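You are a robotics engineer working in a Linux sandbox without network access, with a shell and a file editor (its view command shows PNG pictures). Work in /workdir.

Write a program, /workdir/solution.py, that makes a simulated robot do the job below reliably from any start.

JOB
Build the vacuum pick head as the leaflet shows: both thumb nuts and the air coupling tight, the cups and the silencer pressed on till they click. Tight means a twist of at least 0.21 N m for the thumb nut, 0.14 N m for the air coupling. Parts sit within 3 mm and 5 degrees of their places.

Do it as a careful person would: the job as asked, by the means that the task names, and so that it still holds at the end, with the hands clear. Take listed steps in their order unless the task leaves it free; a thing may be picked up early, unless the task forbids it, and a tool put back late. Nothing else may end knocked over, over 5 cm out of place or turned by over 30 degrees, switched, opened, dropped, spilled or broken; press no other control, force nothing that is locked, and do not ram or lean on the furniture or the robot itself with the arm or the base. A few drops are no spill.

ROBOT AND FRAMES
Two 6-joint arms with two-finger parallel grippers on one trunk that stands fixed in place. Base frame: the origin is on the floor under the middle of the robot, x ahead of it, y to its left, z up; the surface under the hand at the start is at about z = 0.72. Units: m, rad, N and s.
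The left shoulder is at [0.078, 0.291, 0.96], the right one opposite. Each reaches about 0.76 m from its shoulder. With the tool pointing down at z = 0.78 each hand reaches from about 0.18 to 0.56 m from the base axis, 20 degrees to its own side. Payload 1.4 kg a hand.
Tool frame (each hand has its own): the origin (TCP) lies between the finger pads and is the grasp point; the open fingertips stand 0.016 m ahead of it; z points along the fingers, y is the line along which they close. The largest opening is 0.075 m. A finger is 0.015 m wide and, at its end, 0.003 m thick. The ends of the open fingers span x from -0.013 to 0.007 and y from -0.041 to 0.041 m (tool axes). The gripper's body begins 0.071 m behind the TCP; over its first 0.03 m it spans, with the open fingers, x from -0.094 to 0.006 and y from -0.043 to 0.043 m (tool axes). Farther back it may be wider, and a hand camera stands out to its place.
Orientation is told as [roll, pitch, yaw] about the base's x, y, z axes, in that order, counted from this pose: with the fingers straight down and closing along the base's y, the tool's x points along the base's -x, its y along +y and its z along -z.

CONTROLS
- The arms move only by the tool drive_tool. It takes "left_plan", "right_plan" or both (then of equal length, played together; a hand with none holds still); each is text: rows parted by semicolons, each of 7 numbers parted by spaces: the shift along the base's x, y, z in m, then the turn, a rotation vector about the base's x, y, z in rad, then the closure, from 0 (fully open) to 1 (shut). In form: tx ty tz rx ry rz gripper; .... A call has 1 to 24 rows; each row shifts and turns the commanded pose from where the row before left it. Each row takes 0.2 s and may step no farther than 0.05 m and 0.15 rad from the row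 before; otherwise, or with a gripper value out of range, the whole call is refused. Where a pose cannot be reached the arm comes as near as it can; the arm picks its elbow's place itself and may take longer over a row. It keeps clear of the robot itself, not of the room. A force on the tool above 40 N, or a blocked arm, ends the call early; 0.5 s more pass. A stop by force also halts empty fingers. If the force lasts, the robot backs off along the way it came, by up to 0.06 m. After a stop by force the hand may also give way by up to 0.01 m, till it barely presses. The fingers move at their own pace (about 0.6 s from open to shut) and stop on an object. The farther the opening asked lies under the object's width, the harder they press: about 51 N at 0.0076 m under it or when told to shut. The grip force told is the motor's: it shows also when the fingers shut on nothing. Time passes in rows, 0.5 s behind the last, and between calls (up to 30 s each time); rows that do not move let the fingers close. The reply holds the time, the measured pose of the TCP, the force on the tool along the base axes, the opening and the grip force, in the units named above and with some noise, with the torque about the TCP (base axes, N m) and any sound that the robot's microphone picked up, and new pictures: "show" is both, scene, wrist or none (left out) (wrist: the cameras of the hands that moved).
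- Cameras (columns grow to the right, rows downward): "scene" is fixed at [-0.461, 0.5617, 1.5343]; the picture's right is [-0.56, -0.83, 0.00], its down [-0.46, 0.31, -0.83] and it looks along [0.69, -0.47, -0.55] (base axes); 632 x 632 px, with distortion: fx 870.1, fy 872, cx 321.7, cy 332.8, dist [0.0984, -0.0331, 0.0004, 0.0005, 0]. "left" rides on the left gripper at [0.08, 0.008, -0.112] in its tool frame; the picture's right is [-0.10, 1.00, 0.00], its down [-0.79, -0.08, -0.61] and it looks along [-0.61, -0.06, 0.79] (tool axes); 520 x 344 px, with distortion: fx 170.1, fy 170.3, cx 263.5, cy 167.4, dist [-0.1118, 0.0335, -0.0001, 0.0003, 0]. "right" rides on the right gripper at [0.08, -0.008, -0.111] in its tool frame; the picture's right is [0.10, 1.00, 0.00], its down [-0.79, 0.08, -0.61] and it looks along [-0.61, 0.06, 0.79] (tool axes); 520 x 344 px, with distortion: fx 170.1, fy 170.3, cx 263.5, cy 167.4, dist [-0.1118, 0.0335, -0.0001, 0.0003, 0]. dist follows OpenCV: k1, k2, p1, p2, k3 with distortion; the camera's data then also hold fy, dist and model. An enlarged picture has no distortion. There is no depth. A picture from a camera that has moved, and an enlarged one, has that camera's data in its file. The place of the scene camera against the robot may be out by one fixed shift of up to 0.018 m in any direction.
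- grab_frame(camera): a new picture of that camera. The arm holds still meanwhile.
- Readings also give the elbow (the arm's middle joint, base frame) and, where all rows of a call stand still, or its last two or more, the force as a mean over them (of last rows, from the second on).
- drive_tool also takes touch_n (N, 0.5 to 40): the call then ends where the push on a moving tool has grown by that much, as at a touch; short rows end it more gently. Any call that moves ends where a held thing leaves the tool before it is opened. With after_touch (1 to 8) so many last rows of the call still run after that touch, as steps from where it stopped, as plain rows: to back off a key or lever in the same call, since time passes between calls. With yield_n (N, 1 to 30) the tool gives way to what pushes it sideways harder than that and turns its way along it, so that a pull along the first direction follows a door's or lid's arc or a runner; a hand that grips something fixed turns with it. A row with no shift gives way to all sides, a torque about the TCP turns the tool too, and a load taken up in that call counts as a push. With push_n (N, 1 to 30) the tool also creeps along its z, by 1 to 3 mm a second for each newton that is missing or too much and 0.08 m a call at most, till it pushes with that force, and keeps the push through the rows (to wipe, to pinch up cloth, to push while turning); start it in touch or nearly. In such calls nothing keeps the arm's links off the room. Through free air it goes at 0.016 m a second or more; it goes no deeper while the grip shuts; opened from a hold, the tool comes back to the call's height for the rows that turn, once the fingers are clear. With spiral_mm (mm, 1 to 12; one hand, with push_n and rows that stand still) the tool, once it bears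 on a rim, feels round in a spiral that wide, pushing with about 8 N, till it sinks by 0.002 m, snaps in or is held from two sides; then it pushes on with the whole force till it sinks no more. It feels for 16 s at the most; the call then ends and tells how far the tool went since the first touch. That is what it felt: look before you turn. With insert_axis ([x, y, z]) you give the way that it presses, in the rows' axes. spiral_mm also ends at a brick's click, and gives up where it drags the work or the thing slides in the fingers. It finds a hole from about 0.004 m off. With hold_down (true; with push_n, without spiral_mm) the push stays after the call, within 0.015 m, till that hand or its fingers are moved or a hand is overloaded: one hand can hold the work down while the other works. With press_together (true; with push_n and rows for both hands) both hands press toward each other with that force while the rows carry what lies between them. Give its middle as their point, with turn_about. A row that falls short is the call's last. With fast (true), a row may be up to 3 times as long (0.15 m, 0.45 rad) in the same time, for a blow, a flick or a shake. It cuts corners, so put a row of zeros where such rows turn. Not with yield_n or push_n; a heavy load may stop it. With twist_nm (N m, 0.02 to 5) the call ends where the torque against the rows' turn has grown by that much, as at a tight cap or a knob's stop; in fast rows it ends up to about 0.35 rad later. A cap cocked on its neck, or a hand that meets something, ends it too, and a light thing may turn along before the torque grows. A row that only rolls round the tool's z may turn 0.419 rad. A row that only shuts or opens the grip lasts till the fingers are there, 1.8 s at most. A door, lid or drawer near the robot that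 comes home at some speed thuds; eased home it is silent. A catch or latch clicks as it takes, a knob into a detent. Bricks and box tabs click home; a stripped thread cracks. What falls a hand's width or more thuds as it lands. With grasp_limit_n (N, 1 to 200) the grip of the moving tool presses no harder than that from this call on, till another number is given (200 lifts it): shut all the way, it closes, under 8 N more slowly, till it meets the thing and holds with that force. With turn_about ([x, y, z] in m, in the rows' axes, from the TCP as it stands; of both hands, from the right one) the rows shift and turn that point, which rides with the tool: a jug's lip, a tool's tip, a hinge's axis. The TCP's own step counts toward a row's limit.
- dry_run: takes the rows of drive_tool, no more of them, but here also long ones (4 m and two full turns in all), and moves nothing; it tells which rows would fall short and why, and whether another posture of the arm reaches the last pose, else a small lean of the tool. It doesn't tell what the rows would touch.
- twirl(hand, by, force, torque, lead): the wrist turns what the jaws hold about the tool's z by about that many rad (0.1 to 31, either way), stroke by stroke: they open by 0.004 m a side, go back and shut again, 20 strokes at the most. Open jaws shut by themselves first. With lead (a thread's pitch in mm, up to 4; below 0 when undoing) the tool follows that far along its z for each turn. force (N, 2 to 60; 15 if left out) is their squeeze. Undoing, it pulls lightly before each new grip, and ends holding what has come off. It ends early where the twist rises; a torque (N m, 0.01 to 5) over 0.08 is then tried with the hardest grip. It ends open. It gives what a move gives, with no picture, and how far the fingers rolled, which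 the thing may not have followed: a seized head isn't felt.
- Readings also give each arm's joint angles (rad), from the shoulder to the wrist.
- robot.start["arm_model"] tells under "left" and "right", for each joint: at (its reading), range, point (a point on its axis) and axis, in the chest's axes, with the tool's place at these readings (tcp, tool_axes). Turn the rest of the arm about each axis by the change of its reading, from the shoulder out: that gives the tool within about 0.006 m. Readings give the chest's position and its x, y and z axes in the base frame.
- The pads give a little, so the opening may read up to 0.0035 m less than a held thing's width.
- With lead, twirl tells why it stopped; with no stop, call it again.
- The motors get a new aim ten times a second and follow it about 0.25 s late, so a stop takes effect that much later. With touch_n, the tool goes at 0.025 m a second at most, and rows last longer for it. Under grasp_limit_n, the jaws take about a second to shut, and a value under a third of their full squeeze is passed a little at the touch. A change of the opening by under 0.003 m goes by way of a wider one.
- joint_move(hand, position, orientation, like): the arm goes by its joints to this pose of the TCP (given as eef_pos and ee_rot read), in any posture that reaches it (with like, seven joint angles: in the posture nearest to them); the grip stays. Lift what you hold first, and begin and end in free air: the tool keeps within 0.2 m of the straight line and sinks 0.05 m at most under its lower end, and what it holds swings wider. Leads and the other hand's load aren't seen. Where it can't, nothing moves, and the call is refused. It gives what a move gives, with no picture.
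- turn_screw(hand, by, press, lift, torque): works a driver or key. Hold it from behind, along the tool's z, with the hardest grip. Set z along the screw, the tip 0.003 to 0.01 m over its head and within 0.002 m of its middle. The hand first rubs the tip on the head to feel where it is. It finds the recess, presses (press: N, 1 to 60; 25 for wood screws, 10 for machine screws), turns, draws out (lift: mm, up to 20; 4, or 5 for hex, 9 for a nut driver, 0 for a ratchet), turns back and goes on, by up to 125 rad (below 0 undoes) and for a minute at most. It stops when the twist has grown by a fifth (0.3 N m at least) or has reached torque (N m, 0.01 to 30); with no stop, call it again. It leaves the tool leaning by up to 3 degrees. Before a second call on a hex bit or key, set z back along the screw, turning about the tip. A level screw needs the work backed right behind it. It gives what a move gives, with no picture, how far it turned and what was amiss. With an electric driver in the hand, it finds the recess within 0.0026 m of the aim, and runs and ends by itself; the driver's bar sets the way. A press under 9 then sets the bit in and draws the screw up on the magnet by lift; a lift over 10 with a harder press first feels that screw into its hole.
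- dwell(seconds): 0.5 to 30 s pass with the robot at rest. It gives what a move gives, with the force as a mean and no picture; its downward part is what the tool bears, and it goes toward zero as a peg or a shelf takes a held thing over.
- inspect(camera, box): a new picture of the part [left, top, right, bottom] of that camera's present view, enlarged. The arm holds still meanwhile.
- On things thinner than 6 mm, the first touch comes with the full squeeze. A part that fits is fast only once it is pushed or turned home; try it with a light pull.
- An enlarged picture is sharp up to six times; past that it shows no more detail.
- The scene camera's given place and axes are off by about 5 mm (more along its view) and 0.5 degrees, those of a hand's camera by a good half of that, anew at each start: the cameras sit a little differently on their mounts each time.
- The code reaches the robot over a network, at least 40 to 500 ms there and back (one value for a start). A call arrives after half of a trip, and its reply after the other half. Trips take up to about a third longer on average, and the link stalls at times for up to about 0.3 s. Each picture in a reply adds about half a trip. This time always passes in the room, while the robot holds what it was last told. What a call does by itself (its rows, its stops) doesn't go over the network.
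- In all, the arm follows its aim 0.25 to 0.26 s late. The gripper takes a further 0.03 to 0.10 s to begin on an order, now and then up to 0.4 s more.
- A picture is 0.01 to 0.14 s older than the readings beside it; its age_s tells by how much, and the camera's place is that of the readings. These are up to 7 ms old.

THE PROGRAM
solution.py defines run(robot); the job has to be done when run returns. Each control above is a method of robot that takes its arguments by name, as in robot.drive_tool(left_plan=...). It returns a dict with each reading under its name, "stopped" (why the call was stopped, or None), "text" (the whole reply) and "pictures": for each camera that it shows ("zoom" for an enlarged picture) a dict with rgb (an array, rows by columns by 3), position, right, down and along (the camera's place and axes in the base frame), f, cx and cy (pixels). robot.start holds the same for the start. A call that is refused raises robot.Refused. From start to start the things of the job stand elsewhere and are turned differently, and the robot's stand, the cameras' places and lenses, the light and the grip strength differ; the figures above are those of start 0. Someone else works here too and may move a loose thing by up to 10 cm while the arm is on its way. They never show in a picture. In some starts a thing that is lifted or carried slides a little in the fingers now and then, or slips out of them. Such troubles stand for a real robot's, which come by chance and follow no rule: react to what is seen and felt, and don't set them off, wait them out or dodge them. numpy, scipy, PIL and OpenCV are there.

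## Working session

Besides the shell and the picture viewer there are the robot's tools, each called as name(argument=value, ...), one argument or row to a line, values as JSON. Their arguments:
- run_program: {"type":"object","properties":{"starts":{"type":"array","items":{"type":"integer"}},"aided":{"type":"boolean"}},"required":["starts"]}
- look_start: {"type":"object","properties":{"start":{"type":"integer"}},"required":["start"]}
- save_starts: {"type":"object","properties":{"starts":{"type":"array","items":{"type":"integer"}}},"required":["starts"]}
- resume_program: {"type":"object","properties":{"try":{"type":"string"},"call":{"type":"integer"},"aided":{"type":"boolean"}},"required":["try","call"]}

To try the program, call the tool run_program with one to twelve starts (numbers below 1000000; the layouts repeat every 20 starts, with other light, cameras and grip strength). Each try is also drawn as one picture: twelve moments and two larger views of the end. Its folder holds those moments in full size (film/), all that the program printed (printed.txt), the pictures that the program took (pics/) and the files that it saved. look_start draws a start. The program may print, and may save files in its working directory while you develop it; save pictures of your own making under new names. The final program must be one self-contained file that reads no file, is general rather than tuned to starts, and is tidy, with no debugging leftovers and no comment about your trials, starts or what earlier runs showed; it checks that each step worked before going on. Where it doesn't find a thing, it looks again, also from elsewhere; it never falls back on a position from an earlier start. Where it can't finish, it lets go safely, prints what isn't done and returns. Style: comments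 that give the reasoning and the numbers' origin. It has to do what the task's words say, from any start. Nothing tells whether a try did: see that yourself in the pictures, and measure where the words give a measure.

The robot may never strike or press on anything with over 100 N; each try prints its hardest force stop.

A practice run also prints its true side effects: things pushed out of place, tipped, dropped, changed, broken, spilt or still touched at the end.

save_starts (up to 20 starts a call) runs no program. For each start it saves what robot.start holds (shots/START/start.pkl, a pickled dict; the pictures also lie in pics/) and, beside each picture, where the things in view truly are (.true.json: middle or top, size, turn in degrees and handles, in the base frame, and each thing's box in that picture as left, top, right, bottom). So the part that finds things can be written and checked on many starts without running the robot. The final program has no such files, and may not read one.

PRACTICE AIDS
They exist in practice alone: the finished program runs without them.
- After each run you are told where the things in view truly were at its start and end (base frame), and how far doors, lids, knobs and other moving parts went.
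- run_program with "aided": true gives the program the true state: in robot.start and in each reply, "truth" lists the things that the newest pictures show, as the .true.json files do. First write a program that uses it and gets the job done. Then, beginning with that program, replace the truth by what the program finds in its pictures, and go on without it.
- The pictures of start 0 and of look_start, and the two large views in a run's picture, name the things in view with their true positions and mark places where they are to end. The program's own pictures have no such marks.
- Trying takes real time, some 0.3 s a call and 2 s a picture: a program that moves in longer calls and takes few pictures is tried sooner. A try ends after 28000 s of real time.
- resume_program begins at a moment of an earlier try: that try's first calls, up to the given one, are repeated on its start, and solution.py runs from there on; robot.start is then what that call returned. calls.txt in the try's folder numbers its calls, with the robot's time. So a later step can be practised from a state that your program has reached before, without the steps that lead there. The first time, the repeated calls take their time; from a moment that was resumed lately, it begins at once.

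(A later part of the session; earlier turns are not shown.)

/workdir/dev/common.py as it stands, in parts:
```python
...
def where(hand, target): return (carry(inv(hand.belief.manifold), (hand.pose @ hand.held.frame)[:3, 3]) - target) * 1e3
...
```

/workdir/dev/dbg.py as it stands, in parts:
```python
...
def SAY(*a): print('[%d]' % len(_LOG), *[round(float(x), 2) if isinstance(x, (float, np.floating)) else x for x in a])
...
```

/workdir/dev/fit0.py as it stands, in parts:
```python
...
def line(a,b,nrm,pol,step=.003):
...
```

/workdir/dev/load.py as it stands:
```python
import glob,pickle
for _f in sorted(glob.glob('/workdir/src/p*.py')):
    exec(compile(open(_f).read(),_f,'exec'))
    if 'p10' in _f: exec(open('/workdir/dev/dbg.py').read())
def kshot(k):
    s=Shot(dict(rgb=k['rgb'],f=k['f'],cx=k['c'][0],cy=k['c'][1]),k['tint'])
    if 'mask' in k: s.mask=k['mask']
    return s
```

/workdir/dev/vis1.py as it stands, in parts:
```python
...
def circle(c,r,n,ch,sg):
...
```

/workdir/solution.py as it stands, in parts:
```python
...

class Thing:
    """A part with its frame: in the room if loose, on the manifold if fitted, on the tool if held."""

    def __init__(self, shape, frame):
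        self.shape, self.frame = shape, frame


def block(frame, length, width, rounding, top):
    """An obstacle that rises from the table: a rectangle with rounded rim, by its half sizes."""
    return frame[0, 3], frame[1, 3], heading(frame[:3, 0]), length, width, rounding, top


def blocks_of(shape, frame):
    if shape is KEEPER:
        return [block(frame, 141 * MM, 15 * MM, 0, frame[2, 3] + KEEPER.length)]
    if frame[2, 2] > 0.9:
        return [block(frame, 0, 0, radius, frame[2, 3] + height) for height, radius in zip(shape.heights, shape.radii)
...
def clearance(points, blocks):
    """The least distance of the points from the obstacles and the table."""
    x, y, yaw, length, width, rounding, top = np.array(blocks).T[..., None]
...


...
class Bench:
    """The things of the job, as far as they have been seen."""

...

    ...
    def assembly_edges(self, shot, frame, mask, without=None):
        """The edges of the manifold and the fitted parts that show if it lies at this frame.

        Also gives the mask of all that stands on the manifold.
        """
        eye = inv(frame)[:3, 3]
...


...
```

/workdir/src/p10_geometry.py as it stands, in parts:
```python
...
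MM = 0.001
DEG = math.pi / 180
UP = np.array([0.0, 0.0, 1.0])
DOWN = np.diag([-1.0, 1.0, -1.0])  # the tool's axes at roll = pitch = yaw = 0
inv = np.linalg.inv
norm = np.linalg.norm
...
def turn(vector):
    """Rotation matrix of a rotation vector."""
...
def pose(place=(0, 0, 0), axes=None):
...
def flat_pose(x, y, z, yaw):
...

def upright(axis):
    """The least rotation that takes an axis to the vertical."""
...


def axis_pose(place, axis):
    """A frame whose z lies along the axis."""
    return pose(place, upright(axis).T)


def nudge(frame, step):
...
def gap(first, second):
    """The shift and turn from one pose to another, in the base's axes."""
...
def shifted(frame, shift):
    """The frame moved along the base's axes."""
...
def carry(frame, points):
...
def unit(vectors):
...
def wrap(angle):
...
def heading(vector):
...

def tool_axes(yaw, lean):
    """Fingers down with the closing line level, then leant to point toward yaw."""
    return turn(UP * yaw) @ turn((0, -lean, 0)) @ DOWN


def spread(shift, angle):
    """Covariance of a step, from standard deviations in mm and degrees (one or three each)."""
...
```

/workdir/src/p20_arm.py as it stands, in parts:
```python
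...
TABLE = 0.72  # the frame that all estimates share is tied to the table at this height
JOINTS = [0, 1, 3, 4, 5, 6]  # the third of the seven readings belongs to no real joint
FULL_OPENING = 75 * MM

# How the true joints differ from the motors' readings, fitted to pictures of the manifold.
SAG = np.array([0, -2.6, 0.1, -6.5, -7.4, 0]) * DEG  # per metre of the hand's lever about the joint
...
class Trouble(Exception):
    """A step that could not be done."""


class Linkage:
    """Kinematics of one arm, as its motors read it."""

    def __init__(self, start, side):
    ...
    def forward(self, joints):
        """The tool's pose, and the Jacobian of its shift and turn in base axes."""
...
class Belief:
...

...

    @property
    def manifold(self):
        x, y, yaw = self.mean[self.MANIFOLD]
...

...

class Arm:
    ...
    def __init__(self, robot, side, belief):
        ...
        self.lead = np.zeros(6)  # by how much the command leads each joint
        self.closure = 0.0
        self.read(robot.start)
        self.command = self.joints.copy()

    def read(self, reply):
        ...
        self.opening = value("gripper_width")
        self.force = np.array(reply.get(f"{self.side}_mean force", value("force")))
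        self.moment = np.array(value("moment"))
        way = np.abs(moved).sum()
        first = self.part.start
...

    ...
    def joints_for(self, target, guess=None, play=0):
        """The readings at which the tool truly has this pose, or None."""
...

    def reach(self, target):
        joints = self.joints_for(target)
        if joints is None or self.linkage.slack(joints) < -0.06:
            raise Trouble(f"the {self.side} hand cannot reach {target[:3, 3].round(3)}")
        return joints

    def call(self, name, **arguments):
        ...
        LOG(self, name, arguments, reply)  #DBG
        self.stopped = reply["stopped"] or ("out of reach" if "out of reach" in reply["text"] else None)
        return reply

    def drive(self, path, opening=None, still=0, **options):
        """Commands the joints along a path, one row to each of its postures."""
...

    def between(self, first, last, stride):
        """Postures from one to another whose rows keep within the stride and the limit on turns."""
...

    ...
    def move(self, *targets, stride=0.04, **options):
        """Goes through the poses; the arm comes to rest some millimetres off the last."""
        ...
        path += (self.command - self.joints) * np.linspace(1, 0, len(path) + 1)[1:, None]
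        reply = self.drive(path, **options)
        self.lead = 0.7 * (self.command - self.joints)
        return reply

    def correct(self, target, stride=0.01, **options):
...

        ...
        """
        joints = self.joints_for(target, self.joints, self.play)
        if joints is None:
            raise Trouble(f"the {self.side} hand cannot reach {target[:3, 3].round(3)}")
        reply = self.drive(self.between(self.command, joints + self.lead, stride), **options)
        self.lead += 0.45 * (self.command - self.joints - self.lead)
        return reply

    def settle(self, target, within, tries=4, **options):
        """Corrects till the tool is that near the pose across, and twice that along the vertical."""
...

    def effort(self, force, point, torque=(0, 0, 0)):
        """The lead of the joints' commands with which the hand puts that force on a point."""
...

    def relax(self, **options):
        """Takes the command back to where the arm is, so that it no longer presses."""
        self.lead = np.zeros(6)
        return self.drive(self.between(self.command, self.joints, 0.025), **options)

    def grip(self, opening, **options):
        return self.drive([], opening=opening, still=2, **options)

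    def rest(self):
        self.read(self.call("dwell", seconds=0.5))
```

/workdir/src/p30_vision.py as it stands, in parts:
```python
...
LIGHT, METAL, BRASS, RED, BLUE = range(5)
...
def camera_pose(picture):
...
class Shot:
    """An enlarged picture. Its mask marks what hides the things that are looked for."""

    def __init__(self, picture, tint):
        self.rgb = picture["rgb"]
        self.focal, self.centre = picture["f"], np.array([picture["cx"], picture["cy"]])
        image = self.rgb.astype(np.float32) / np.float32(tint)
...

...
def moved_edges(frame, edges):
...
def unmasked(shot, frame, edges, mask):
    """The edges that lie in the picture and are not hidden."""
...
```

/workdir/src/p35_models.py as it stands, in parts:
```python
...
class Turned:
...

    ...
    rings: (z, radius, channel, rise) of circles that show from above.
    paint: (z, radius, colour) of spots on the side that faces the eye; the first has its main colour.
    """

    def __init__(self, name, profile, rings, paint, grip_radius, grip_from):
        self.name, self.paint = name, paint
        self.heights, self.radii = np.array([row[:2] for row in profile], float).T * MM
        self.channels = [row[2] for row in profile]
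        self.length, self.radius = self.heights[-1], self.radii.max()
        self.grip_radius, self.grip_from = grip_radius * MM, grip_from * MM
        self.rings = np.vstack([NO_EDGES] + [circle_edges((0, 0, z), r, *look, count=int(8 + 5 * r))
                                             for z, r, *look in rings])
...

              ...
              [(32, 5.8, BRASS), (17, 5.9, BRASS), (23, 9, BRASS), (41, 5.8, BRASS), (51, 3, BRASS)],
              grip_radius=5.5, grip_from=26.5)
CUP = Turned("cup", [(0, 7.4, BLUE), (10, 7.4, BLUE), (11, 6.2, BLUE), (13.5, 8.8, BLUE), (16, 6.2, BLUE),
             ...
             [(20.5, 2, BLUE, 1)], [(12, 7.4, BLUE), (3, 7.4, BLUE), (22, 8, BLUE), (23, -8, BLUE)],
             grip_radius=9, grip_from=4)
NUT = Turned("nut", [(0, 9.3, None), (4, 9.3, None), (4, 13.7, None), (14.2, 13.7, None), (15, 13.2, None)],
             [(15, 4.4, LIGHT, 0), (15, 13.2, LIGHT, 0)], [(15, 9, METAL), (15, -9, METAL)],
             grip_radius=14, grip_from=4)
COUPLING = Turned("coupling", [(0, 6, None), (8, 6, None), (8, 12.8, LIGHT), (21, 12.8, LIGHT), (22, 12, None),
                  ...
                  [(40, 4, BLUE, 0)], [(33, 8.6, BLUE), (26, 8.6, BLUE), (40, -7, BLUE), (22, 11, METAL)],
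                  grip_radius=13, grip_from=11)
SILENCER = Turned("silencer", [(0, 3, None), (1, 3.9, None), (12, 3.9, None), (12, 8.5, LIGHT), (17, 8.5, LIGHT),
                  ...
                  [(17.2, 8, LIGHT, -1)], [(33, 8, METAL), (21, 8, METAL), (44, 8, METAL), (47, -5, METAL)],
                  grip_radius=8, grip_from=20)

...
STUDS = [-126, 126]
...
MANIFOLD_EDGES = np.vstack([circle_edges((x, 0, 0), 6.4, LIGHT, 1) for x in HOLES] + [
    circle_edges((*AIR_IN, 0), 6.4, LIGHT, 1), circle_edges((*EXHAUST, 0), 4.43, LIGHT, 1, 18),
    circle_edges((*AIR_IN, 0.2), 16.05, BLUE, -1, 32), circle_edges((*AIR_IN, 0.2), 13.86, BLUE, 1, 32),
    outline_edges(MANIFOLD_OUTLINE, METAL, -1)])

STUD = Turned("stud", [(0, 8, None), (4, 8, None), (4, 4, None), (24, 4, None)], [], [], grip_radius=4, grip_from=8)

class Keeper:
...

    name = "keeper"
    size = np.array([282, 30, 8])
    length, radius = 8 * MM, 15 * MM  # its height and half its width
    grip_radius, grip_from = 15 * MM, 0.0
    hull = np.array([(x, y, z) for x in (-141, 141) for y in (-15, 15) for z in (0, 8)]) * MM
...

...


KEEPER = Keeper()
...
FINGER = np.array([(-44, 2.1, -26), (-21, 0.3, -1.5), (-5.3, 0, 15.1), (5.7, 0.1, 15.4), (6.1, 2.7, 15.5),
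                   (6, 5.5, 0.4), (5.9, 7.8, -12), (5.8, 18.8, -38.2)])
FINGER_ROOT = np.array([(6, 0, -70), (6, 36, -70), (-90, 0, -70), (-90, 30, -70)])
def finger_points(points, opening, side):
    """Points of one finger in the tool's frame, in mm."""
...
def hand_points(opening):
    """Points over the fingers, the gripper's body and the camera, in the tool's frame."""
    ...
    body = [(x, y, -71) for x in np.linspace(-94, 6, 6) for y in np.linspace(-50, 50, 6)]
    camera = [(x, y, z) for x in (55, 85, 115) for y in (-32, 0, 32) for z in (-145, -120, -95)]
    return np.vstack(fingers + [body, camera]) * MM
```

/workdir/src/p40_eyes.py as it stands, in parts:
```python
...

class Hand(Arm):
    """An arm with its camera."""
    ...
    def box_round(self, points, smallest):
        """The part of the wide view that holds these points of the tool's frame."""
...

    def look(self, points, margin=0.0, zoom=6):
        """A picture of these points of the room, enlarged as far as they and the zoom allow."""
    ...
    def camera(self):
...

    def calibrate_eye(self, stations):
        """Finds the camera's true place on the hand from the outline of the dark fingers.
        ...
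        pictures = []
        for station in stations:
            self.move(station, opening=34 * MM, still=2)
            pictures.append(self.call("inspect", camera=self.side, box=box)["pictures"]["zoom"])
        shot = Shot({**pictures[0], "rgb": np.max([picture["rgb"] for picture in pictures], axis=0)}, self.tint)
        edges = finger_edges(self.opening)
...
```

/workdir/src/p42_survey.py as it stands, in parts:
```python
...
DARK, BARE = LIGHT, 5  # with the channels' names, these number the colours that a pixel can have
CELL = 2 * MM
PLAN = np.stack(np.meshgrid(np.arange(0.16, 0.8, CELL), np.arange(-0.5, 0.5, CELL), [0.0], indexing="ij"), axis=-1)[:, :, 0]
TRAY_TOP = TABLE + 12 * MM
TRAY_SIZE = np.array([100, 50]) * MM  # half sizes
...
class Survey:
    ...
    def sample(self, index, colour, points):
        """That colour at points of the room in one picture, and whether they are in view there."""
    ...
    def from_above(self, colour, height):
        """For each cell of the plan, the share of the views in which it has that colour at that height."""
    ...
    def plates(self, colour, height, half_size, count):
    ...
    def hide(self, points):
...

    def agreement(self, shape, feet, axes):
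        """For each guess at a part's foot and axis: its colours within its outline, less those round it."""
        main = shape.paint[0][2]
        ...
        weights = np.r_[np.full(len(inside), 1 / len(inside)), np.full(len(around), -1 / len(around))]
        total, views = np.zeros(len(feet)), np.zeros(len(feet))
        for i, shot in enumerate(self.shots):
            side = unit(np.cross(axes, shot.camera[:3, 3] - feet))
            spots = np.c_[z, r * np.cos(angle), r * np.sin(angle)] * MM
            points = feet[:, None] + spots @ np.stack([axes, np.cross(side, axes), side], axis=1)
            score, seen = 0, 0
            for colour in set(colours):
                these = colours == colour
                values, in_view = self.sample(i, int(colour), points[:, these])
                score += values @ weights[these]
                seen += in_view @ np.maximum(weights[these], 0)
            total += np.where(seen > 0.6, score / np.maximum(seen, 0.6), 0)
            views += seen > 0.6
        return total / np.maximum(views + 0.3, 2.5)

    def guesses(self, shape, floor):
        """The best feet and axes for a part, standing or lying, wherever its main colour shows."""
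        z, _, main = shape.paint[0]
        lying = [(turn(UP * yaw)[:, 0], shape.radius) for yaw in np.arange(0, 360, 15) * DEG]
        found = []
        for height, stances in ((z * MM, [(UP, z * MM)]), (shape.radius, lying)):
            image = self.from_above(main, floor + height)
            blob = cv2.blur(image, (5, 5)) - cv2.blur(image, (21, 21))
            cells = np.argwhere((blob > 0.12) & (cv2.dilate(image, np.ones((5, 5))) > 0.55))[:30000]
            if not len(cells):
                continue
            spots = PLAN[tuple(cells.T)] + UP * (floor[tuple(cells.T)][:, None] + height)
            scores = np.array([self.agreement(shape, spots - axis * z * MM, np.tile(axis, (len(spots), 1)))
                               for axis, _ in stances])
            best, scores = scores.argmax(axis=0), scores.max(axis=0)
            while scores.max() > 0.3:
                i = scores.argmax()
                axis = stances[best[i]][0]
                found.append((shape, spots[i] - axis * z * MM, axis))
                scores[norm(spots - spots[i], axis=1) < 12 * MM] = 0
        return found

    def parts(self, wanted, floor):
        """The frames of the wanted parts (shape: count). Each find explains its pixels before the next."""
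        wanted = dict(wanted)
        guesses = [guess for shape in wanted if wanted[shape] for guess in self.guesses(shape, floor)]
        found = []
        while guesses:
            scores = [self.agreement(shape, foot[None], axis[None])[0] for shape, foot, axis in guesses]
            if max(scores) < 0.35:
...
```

```bash
cd /workdir && cat > /tmp/a.py <<'E'
exec(open('/workdir/dev/load.py').read())
K=pickle.load(open('runs/027_start12/kept.pkl','rb')); out=[]
for k in K:
    p=k['pic']; im=p['rgb'][...,::-1].copy(); im=(255*(im/255.)**.6).astype(np.uint8); C=inv(camera_pose(p))@k['tool']
    def px(P): c=carry(C,P); return c[...,:2]/c[...,2:]*p['f']+(p['cx'],p['cy'])
    for u in px(hand_points(.03)): cv2.circle(im,tuple(u.round().astype(int)),1,(0,255,0),-1)
    cv2.circle(im,tuple(px(k['eye'][:3,3]).round().astype(int)),3,(0,0,255),-1)
    out.append(cv2.resize(im,(640,640))); print((C[:3,:3].T@unit(C[:3,3])).round(2))
out+=[0*out[0]]*(4-len(out))
cv2.imwrite('view/o.jpg',np.vstack([np.hstack(out[:2]),np.hstack(out[2:])]),[1,90])
E
python3 /tmp/a.py
```

```text
[-0.44  0.41  0.8 ]
[-0.41 -0.47  0.78]
[-0.45 -0.08  0.89]
[0.38 0.44 0.81]
```

View /workdir/view/o.jpg

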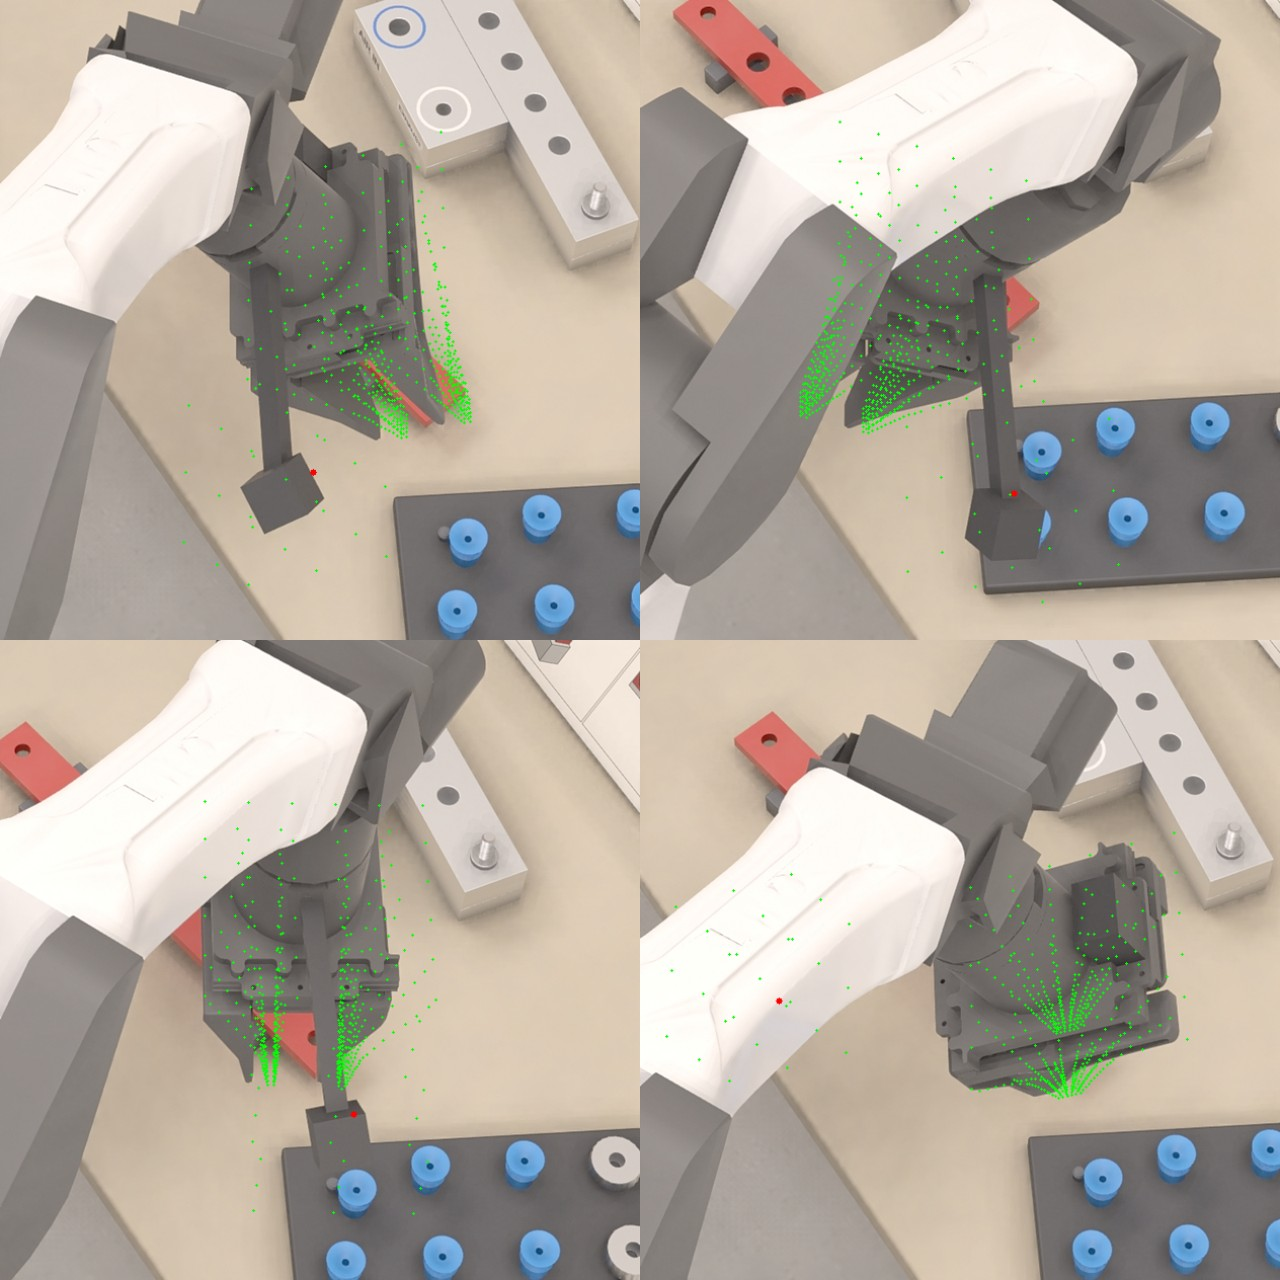

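```bash
cd /workdir && cp -r src dev/src_v0 && python3 - <<'E'
import re
def sub(f,a,b,n=1):
    s=open(f).read(); assert a in s,(f,a); open(f,'w').write(s.replace(a,b) if n==0 else s.replace(a,b,n))
f='src/p10_geometry.py'
sub(f,'''def axis_pose(place, axis):
    """A frame whose z lies along the axis."""
    return pose(place, upright(axis).T)
''','''def axis_pose(place, axis):
    """A frame whose z lies along the axis."""
    across = np.cross(UP, axis)
    return pose(place, turn(unit(across) * math.atan2(norm(across), axis[2])))
''')
s=open(f).read(); s=s[:s.index('def upright(axis)')]+s[s.index('def axis_pose'):]
s=s.replace('''def tool_axes(yaw, lean):
    """Fingers down with the closing line level, then leant to point toward yaw."""
    return turn(UP * yaw) @ turn((0, -lean, 0)) @ DOWN
''','''def toward(yaw):
    return np.array([math.cos(yaw), math.sin(yaw), 0.0])


def leaning(yaw, lean):
    """Axes with a level y, leant so that their lower end points toward yaw."""
    return turn(UP * yaw) @ turn((0, -lean, 0))


def tool_axes(yaw, lean):
    return leaning(yaw, lean) @ DOWN
''')
s+='''

def spread_about(frame, pivot, shift, angle):
    """The same for a frame that is in doubt along and about the axes of another frame."""
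    local = inv(frame) @ pivot
    axes, place = local[:3, :3], local[:3, 3]
    effect = np.block([[axes, np.cross(place, axes.T).T], [np.zeros((3, 3)), axes]])
    return effect @ spread(shift, angle) @ effect.T
'''
open(f,'w').write(s)

f='src/p20_arm.py'
s=open(f).read(); s=s[:s.index('    def settle(')]+s[s.index('    def effort('):]; open(f,'w').write(s)
sub(f,'''    """A step that could not be done."""
''','''    """A step that could not be done."""


class Missing(Trouble):
    """A thing is not where it was thought to be."""
''')
sub(f,'''        self.stopped = reply["stopped"] or ("out of reach" if "out of reach" in reply["text"] else None)
        return reply
''','''        return reply
''')
s=open(f).read(); a=s.index('    def drive('); b=s.index('    def between(')
s=s[:a]+'''    def play_rows(self, path, openings, **options):
        """Commands the joints along a path, one row to each posture and opening. Returns the replies' text."""
        frames = [self.linkage.forward(joints)[0] for joints in [self.command] + path]
        rows = [" ".join(f"{v:.6f}" for v in (*gap(a, b), 1 - opening / FULL_OPENING))
                for a, b, opening in zip(frames, frames[1:], openings)]
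        text = ""
        for first in range(0, len(rows), 24):
            reply = self.call("drive_tool", **{self.side + "_plan": ";".join(rows[first:first + 24])}, **options)
            self.command, self.told_opening = path[:first + 24][-1], openings[:first + 24][-1]
            self.read(reply)
            self.settled = False
            text += reply["text"]
            if reply["stopped"] or "out of reach" in reply["text"]:
                self.command = self.joints.copy()  # the robot goes on from where it has got to
                if reply["stopped"] or first + 24 < len(rows):
                    raise Trouble(f"the {self.side} hand was stopped: {reply['stopped'] or 'out of reach'}")
        return text

    def drive(self, path, opening=None, still=0, **options):
        """Goes through the postures in rows of allowed length, and then stands for so many rows."""
        corners = [self.command] + list(path)
        path = [joints for a, b in zip(corners, corners[1:]) for joints in self.between(a, b, 0.048)]
        path += corners[-1:] * still
        return self.play_rows(path, [self.told_opening if opening is None else opening] * len(path), **options)

'''+s[b:]
s=s.replace("        self.closure = 0.0\n","        self.told_opening = FULL_OPENING\n        self.settled = True\n")
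s=s.replace('''        self.force = np.array(reply.get(f"{self.side}_mean force", value("force")))
        self.moment = np.array(value("moment"))
''','''        self.force = np.array(reply.get(f"{self.side}_mean force", value("force")))  #DBG
        self.twist = value("moment")[2]
''')
s=s.replace('''    def rest(self):
        self.read(self.call("dwell", seconds=0.5))''','''    def settle(self):
        """Lets the arm come to rest, so that the readings fit the next picture."""
        if not self.settled:
            self.read(self.call("dwell", seconds=0.5))
            self.settled = True''')
s=s.replace('''        reply = self.drive(path, **options)
        self.lead = 0.7 * (self.command - self.joints)
        return reply
''','''        self.drive(path, **options)
        self.lead = 0.7 * (self.command - self.joints)
''')
s=s.replace('''        joints = self.joints_for(target, self.joints, self.play)
        if joints is None:
            raise Trouble(f"the {self.side} hand cannot reach {target[:3, 3].round(3)}")
        reply = self.drive(self.between(self.command, joints + self.lead, stride), **options)
        self.lead += 0.45 * (self.command - self.joints - self.lead)
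        return reply
''','''        self.drive(self.between(self.command, self.nearby(target) + self.lead, stride), **options)
        self.lead += 0.45 * (self.command - self.joints - self.lead)
''')
s=s.replace('''    def reach(self, target):
        joints = self.joints_for(target)
        if joints is None or self.linkage.slack(joints) < -0.06:
            raise Trouble(f"the {self.side} hand cannot reach {target[:3, 3].round(3)}")
        return joints
''','''    def slack_at(self, target):
        joints = self.joints_for(target)
        return -math.inf if joints is None else self.linkage.slack(joints)

    def reach(self, target, guess=None, play=0):
        joints = self.joints_for(target, guess, play)
        if joints is None or self.linkage.slack(joints) < -0.08:
            raise Trouble(f"the {self.side} hand cannot reach {target[:3, 3].round(3)}")
        return joints

    def nearby(self, target):
        """The readings for a pose so near that the backlash stays as it is."""
        return self.reach(target, self.joints, self.play)

    def bearing(self, point):
        return heading(point - self.linkage.foot)

    def distance(self, points):
        return norm((points - self.linkage.foot)[..., :2], axis=-1)
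''')
s=s.replace('''    def relax(self, **options):
        """Takes the command back to where the arm is, so that it no longer presses."""
        self.lead = np.zeros(6)
        return self.drive(self.between(self.command, self.joints, 0.025), **options)

    def grip(self, opening, **options):
        return self.drive([], opening=opening, still=2, **options)
''','''    def relax(self):
        """Takes the command back to where the arm is, so that it no longer presses."""
        self.lead = np.zeros(6)
        self.drive(self.between(self.command, self.joints, 0.025))

    def grip(self, opening, **options):
        self.drive([], opening=opening, still=2, **options)

    def eased(self, target):
        """The pose, leant outward as far as it takes to reach it."""
        across = np.cross(toward(self.bearing(target[:3, 3])), UP)
        for lean in np.arange(0, 40, 3) * DEG:
            leant = pose(target[:3, 3], turn(across * lean) @ target[:3, :3])
            if self.slack_at(leant) > 0.03:
                return leant
        return target

    def travel(self, target, **options):
        """Goes up, across and down to a pose."""
        height = max(TRAVEL_HEIGHT, target[2, 3])
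        corners = [self.eased(shifted(end, UP * (min(height, end[2, 3] + 0.13) - end[2, 3])))
                   for end in (self.pose, target) if end[2, 3] < height - 0.01]
        self.move(*corners, target, **options)

    def park(self):
        """Gets out of the other arm's way, high over the near corner of the table."""
        home = pose((0.22, 0.4 * self.sign, 0.95), DOWN)
        if norm(gap(self.pose, home)[:3]) > 0.05:
            self.travel(home)
''')
s=s.replace('FULL_OPENING = 75 * MM\n','FULL_OPENING = 75 * MM\nTRAVEL_HEIGHT = 0.875  # a held stem then passes 2 cm over the finished head\n')
open(f,'w').write(s)

f='src/p30_vision.py'
sub(f,'''    def __init__(self, picture, tint):
        self.rgb = picture["rgb"]
''','''    def __init__(self, picture, tint, camera):
        self.rgb, self.camera = picture["rgb"], camera
''')

f='src/p35_models.py'
s=open(f).read()
s=s.replace('''the first has its main colour.
    """

    def __init__(self, name, profile, rings, paint, grip_radius, grip_from):
''','''the first has its main colour.
    The fingers take it above grip_from when it stands, and at its waist when it lies. Let go at a
    tilt of up to sway (degrees, two thirds of the angle at which it would topple), it rights itself.
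    """

    def __init__(self, name, profile, rings, paint, grip_radius, grip_from, waist, sway=0):
''')
s=s.replace('''        self.grip_radius, self.grip_from = grip_radius * MM, grip_from * MM
''','''        self.grip_radius, self.grip_from, self.waist = grip_radius * MM, grip_from * MM, waist * MM
        self.sway = sway * DEG
''')
s=s.replace('grip_from=26.5)','grip_from=26.5, waist=36)').replace('grip_radius=9, grip_from=4)','grip_radius=9, grip_from=7, waist=15, sway=20)')
s=s.replace('grip_radius=14, grip_from=4)','grip_radius=14, grip_from=4, waist=9.5, sway=30)').replace('grip_from=11)','grip_from=11, waist=34, sway=10)').replace('grip_from=20)','grip_from=24, waist=36)')
s=s.replace('[], [], grip_radius=4, grip_from=8)','[], [],\n              grip_radius=4, grip_from=13.5, waist=19)')
s=s.replace('''    size = np.array([282, 30, 8])
''','''    half_size = np.array([141, 15]) * MM
''').replace('grip_radius, grip_from = 15 * MM, 0.0','grip_radius, grip_from, waist, sway = 15 * MM, 1 * MM, 4 * MM, 0')
s=s.replace('''    camera = [(x, y, z) for x in (55, 85, 115) for y in (-32, 0, 32) for z in (-145, -120, -95)]''','''    camera = [(x, y, z) for x, z in ((68, -118), (90, -102), (108, -124)) for y in (-24, -8, 8, 24)]''')
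open(f,'w').write(s)

f='src/p40_eyes.py'
s=open(f).read()
a=s.index('    def look('); b=s.index('    @property\n    def camera')
s=s[:a]+'''    def play_rows(self, path, openings, **options):
        try:
            return super().play_rows(path, openings, **options)
        finally:
            self.check_hold()

    def check_hold(self):
        if self.held and self.opening < self.held.shape.grip_radius:
            name, self.held = self.held.shape.name, None
            raise Missing(f"the {name} has slipped out of the {self.side} hand")

    def hold(self, shape, frame):
        """Notes a part's frame on the tool, turned about its own axis so that its y is the closing line."""
        spin = heading(frame[1, :2]) - math.pi / 2
        if shape is KEEPER:
            spin = math.pi * round(spin / math.pi)
        self.held = Thing(shape, frame @ flat_pose(0, 0, 0, spin))

    @property
    def load(self):
        """The held part's frame in the room."""
        return self.pose @ self.held.frame

    def holding(self, frame):
        """The tool's pose that brings the held part to this frame."""
        return frame @ inv(self.held.frame)

    def picture(self, box):
        """That part of the view, enlarged, with the hand itself masked."""
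        self.settle()
        self.check_hold()
        shot = Shot(self.call("inspect", camera=self.side, box=box)["pictures"]["zoom"], self.tint, self.camera)
        for side in (-1, 1):
            for corners in (np.vstack([FINGER[:7], FINGER_ROOT[[0, 2]]]), np.vstack([FINGER[6:], FINGER_ROOT])):
                shot.cover(shot.mask, carry(inv(self.eye), finger_points(corners, self.opening, side) * MM))
        body = [(x, y, z) for x in (-94, 8) for y in (-50, 50) for z in (-130, -64)]
        shot.cover(shot.mask, carry(inv(self.eye), np.array(body) * MM))
        return shot

    def look(self, points, margin=0.0, zoom=6):
        """A picture of these points of the room, enlarged as far as they and the zoom allow."""
        points = np.reshape(points, (-1, 1, 3)) + margin * np.vstack([np.eye(3), -np.eye(3)])
        return self.picture(self.box_round(carry(inv(self.pose), points.reshape(-1, 3)), 1 / zoom))

    def face(self, point, swing, tilt, distance):
        """Brings the camera that far from a point, which then shows clear of the fingers. False if out of reach.

        swing turns the view away from the arm's own direction, tilt counts from the vertical.
        """
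        yaw = self.bearing(point) + swing * DEG * self.sign
        for slant in np.arange(tilt, 62, 4) * DEG:
            axes = tool_axes(yaw, slant - 15 * DEG)
            target = pose(point + distance * leaning(yaw, slant)[:, 2] - axes @ self.eye[:3, 3], axes)
            if self.slack_at(target) > 0.03:
                self.travel(target, opening=None if self.held else FULL_OPENING)
                return True
        return False

'''+s[b:]
s=s.replace('''        shot = Shot({**pictures[0], "rgb": np.max([picture["rgb"] for picture in pictures], axis=0)}, self.tint)''','''        brightest = np.max([picture["rgb"] for picture in pictures], axis=0)
        shot = Shot({**pictures[0], "rgb": brightest}, self.tint, self.camera)''')
s=s.replace('''    def calibrate_eye(self, stations):''','''    def calibrate_eye(self):''')
s=s.replace('''        for station in stations:
            self.move(station, opening=34 * MM, still=2)
''','''        for x, y, z, yaw, lean in ((0.27, 0.3, 0.97, -12, 0), (0.33, 0.22, 0.98, -29, 6), (0.39, 0.12, 0.99, -12, 20)):
            station = pose((x, y * self.sign, z), tool_axes(yaw * DEG * self.sign, lean * DEG))
            self.move(station, opening=34 * MM, still=2)
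''')
s=s.replace('''class Hand(Arm):''','''class Thing:
    """A part with its frame: in the room if loose, on the manifold if fitted, on the tool if held."""

    def __init__(self, shape, frame):
        self.shape, self.frame = shape, frame

    @property
    def stands(self):
        return self.frame[2, 2] > 0.9

    @property
    def waist(self):
        return carry(self.frame, UP * self.shape.waist)


class Hand(Arm):''')
open(f,'w').write(s)
E
cat > src/p45_bench.py <<'E'
# ---------------------------------------------------------------- what stands where

PAD = np.array([-1, 0, 7]) * MM  # the spot between the fingers, near their tips, that takes a part's axis
TIPS = np.array([(-5.3, 0, 15.3), (6, 0, 15.5)]) * MM
MANIFOLD_BOXES = np.array([(0, 142, 20), (-46, 54, 26)]) * MM  # the bar and the block: middle's y, half sizes


def block(frame, length, width, rounding, top):
    """An obstacle that rises from the table: a rectangle with rounded rim, by its half sizes."""
    return frame[0, 3], frame[1, 3], heading(frame[:3, 0]), length, width, rounding, top


def blocks_of(shape, frame):
    if shape is KEEPER:
        return [block(frame, *KEEPER.half_size, 0, frame[2, 3] + KEEPER.length)]
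    if frame[2, 2] > 0.9:
        return [block(frame, 0, 0, radius, frame[2, 3] + height) for height, radius in zip(shape.heights, shape.radii)
                if radius > shape.radii[shape.heights > height].max(initial=0)]
    middle = carry(frame, UP * shape.length / 2)
    return [block(flat_pose(*middle, heading(frame[:3, 2])), max(shape.length / 2 - shape.radius / 2, 0), 0,
                  shape.radius, carry(frame, shape.hull)[:, 2].max())]


def beside(points, blocks):
    """For each obstacle and point, how far the point lies outside it as seen from above; and the tops."""
    x, y, yaw, length, width, rounding, top = np.array(blocks).T[..., None]
    dx, dy = points[:, 0] - x, points[:, 1] - y
    along = np.abs(dx * np.cos(yaw) + dy * np.sin(yaw)) - length
    across = np.abs(dy * np.cos(yaw) - dx * np.sin(yaw)) - width
    outside = np.hypot(np.maximum(along, 0), np.maximum(across, 0)) + np.minimum(np.maximum(along, across), 0)
    return outside - rounding, top


def on_plan(image, points):
    """The values of a map of the plan under these points."""
    cells = ((points - PLAN[0, 0])[..., :2] / CELL).round().astype(int)
    return image[tuple(np.moveaxis(np.clip(cells, 0, np.array(image.shape) - 1), -1, 0))]


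def grip_pose(thing, yaw, lean, floor=TABLE):
    """The tool's pose for taking a part, with the fingertips as low as the part or its floor allow."""
    axes = tool_axes(yaw, lean)
    dip = -((TIPS - PAD) @ axes[2]).min()
    if thing.shape is KEEPER:
        # The farther the arm has to lean, the nearer to its own end it takes the plate.
        spot = thing.frame[:3, 3] + UP * (KEEPER.grip_from + dip) - toward(yaw) * 2 * MM * lean / DEG
    elif thing.stands:
        spot = carry(thing.frame, UP * (thing.shape.grip_from + dip))
    else:
        spot = thing.waist
        spot[2] = max(spot[2], floor + 1.5 * MM + dip)
    return pose(spot - axes @ PAD, axes)


class Bench:
    """The things of the job, as far as they have been seen."""

    def __init__(self, belief):
        self.belief = belief
        self.loose = []
        self.fitted = [Thing(STUD, pose((x * MM, 0, 0))) for x in STUDS]
        self.trays, self.keeper_rest = [], []  # their obstacles
        self.walls = np.full(PLAN.shape[:2], TABLE)  # the height of all that does not belong to the job
        self.inland = np.zeros(PLAN.shape[:2])  # the distance from the rim of the usable table

    def placed(self, thing):
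        """A fitted part as it stands in the room."""
        return Thing(thing.shape, self.belief.manifold @ thing.frame)

    def surroundings(self, without=None):
        """The obstacles apart from the manifold and what is fitted to it."""
        return self.trays + self.keeper_rest + [
            one for thing in self.loose if thing is not without for one in blocks_of(thing.shape, thing.frame)]

    def blocks(self, without=None):
        manifold = self.belief.manifold
        body = [block(manifold @ pose((0, y, 0)), *size, 0, manifold[2, 3]) for y, *size in MANIFOLD_BOXES]
        return self.surroundings(without) + body + [
            one for thing in self.fitted if thing is not without for one in blocks_of(thing.shape, manifold @ thing.frame)]

    def floor(self, points):
        """The height of the flat thing under each point."""
        outside, top = beside(points.reshape(-1, 3), [one for one in self.blocks() if not one[5]])
        return np.where(outside < 0, top, TABLE).max(axis=0).reshape(points.shape[:-1])

    def clearance(self, points, blocks):
        """The least distance of the points from the obstacles and the table."""
        outside, top = beside(points, blocks)
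        return min(np.maximum(outside, points[:, 2] - top).min(), (points[:, 2] - on_plan(self.walls, points)).min())

    def take_stock(self, survey, wanted):
        """Finds the trays, the usable table and the wanted loose parts in a survey."""
        self.loose, self.trays = [], []
        for _, tray in survey.plates(DARK, TRAY_TOP, TRAY_SIZE, 2):
            # The left tray has sockets, the right one short pegs, at a pitch of 50 mm.
            radius, height = (10 * MM, 12 * MM) if tray[1, 3] > 0 else (3 * MM, 5 * MM)
            self.trays += [block(tray, *TRAY_SIZE, 0, TRAY_TOP)] + [
                block(tray @ pose((x * MM, y * MM, 0)), 0, 0, radius, TRAY_TOP + height)
                for x in (-75, -25, 25, 75) for y in (-25, 25)]
        if wanted[KEEPER]:
            finds = [survey.plates(RED, TABLE + top * MM, KEEPER.half_size, 1)[0] for top in (8, 24)]
            score, top = max(finds, key=lambda find: find[0])
            SAY("keeper", [round(float(f[0]), 2) for f in finds])  #DBG
            if score > 0.5:
                self.loose.append(Thing(KEEPER, shifted(top, -UP * KEEPER.length)))
                if not self.keeper_rest:  # a spine with two crossbars
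                    self.keeper_rest = [block(top, 95 * MM, 8 * MM, 0, TABLE + 16 * MM)] + [
                        block(top @ pose((x * MM, 0, 0)), 8 * MM, 26 * MM, 0, TABLE + 24 * MM) for x in (-95, 95)]

        floor = self.floor(PLAN)
        table = np.uint8((survey.from_above(BARE, TABLE) > 0.5) | (floor > TABLE))
        table = cv2.morphologyEx(table, cv2.MORPH_CLOSE, np.ones((25, 25)))  # over the small parts
        self.inland = cv2.distanceTransform(table, cv2.DIST_L2, 3) * CELL
        # What stands behind the table's front edge is taken to rise as steeply as the leaflet.
        foreign = np.uint8((table == 0) & (np.cumsum(table, axis=0) > 0))
        self.walls = TABLE + math.tan(65 * DEG) * cv2.distanceTransform(foreign, cv2.DIST_L2, 3) * CELL

        manifold = self.belief.manifold
        for thing in self.fitted:
            survey.hide(carry(manifold @ thing.frame, thing.shape.hull))
        turned = {shape: count for shape, count in wanted.items() if shape is not KEEPER}
        self.loose += survey.parts(turned, floor, table > 0)

    def stance(self, hand, pose_at, opening, without=None, yaws=None):
        """The best yaw for the tool, as (cost, yaw); the cost is infinite if there is none.

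        pose_at(yaw) gives the tool's pose. Cheap is what leaves room round the hand, keeps the joints
        off their stops, also 45 mm higher up, and turns the wrist little.
        """
        blocks, points = self.blocks(without), hand_points(opening)
        bearing = hand.bearing(pose_at(0)[:3, 3])
        yaws = bearing + np.arange(-100, 101, 10) * DEG if yaws is None else yaws
        best = math.inf, None
        for yaw in sorted(yaws, key=lambda yaw: abs(wrap(yaw - bearing))):
            cost = 0.3 * abs(wrap(yaw - bearing))
            if cost > best[0]:
                break
            target = pose_at(yaw)
            room = self.clearance(carry(target, points), blocks)
            cost += 2 * max(0, 1 - room / (5 * MM)) ** 2
            if room < -1 * MM or cost > best[0]:
                continue
            slack = hand.slack_at(shifted(target, 45 * MM * UP))
            if slack > 0.03:
                slack = min(slack, hand.slack_at(target))
                cost += 4 * max(0, 0.15 - slack)
                if slack > 0.03 and cost < best[0]:
                    best = cost, yaw
        return best

    def free_spots(self, near):
        """Places on the bare table where a part may be set down, the nearest first."""
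        spots = PLAN[::20, ::20].reshape(-1, 3) + UP * TABLE
        spots = spots[(on_plan(self.inland, spots) > 0.06) & (beside(spots, self.blocks())[0].min(axis=0) > 0.04)]
        return spots[np.argsort(norm(spots - near, axis=1))]

    def assembly_edges(self, shot, frame, mask, without=None):
        """The edges of the manifold and the fitted parts that show if it lies at this frame.

        Also gives the mask of the other parts that stand on the manifold.
        """
        eye = inv(frame)[:3, 3]
        covers = []
        for thing in self.fitted:
            covers.append(np.zeros_like(mask))
            points = carry(thing.frame, thing.shape.hull)
            points[:, 2] = np.maximum(points[:, 2], 0)
            shot.cover(covers[-1], carry(frame, points))
        standing = sum(cover for cover, thing in zip(covers, self.fitted) if thing.shape is not KEEPER)
        rows = [unmasked(shot, frame, MANIFOLD_EDGES, mask + sum(covers))]
        for cover, thing in zip(covers, self.fitted):
            if thing is without or thing.shape is STUD:
                continue
            edges = moved_edges(thing.frame, thing.shape.edges(carry(inv(thing.frame), eye)))
            if thing.shape is KEEPER:
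                rows.append(unmasked(shot, frame, edges, mask + standing)[::2])
            else:
                rows.append(unmasked(shot, frame, edges[edges[:, 2] > self.deck(thing)], mask + standing - cover))
        return np.vstack(rows)

    def deck(self, thing):
        """The height on the manifold below which a fitted part is hidden."""
        covered = thing.frame[1, 3] > -20 * MM and any(other.shape is KEEPER for other in self.fitted)
        return 13 * MM if covered and thing.shape is not KEEPER else 1 * MM
E
python3 - <<'E'
f='/workdir/src/p45_bench.py'; s=open(f).read()
s=s.replace('''that show if it lies at this frame.

        Also gives the mask of the other parts that stand on the manifold.
        """''','''that show if it lies at this frame."""''')
open(f,'w').write(s)
f='/workdir/src/p42_survey.py'; s=open(f).read()
a=s.index('        total, views = np.zeros'); b=s.index('    def guesses(')
s=s[:a]+'''        spots = np.c_[z, r * np.cos(angle), r * np.sin(angle)] * MM
        total, views = np.zeros(len(feet)), np.zeros(len(feet))
        for i, shot in enumerate(self.shots):
            pixels = shot.pixels(carry(inv(shot.camera), feet + axis * shape.waist))
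            shown = np.flatnonzero(((pixels > 0) & (pixels < shot.mask.shape[::-1])).all(axis=1))
            if not len(shown):
                continue
            side = unit(np.cross(axis, shot.camera[:3, 3] - feet[shown]))
            points = feet[shown, None] + spots[:, :1] * axis + spots[:, 1:] @ np.stack([np.cross(side, axis), side], axis=1)
            score, seen = 0, 0
            for colour in set(colours):
                these = colours == colour
                values, in_view = self.sample(i, int(colour), points[:, these])
                score += values @ weights[these]
                seen += in_view @ np.maximum(weights[these], 0)
            total[shown] += np.where(seen > 0.6, score / np.maximum(seen, 0.6), 0)
            views[shown] += seen > 0.6
        return total / np.maximum(views + 0.3, min(2.5, len(self.shots)))

    def guesses(self, shape, floor, table):
        """The best feet and axes for a part, standing or lying, wherever its main colour shows."""
        middle, main = shape.paint[0][0] * MM, shape.paint[0][2]
        found = []
        for height, axes in ((middle, [UP]), (shape.radius, [toward(yaw * DEG) for yaw in range(0, 360, 15)])):
            image = self.from_above(main, floor + height)
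            blob = cv2.blur(image, (5, 5)) - cv2.blur(image, (21, 21))
            cells = (blob > 0.12) & (cv2.dilate(image, np.ones((5, 5))) > 0.55) & table
            if not cells.any():
                continue
            spots = (PLAN[cells] + UP * (floor[cells, None] + height))[:30000]
            scores = np.array([self.agreement(shape, spots - axis * middle, axis) for axis in axes])
            best, scores = scores.argmax(axis=0), scores.max(axis=0)
            while scores.max() > 0.3:
                i = scores.argmax()
                found.append((shape, spots[i] - axes[best[i]] * middle, axes[best[i]]))
                scores[norm(spots - spots[i], axis=1) < 12 * MM] = 0
        return found

'''+s[s.index('    def parts('):]
s=s.replace('def agreement(self, shape, feet, axes):','def agreement(self, shape, feet, axis):').replace("For each guess at a part's foot and axis","For each guess at a part's foot")
s=s.replace('def parts(self, wanted, floor):','def parts(self, wanted, floor, table):').replace('self.guesses(shape, floor)]','self.guesses(shape, floor, table)]').replace('foot[None], axis[None])','foot[None], axis)')
open(f,'w').write(s)
E
ls runs/027_start12/pics | head -4; df -h /workdir | tail -1
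```

```text
000_left.json
000_left.png
000_right.json
000_right.png
/dev/vda        252G  2.4G   79G   3% /
```

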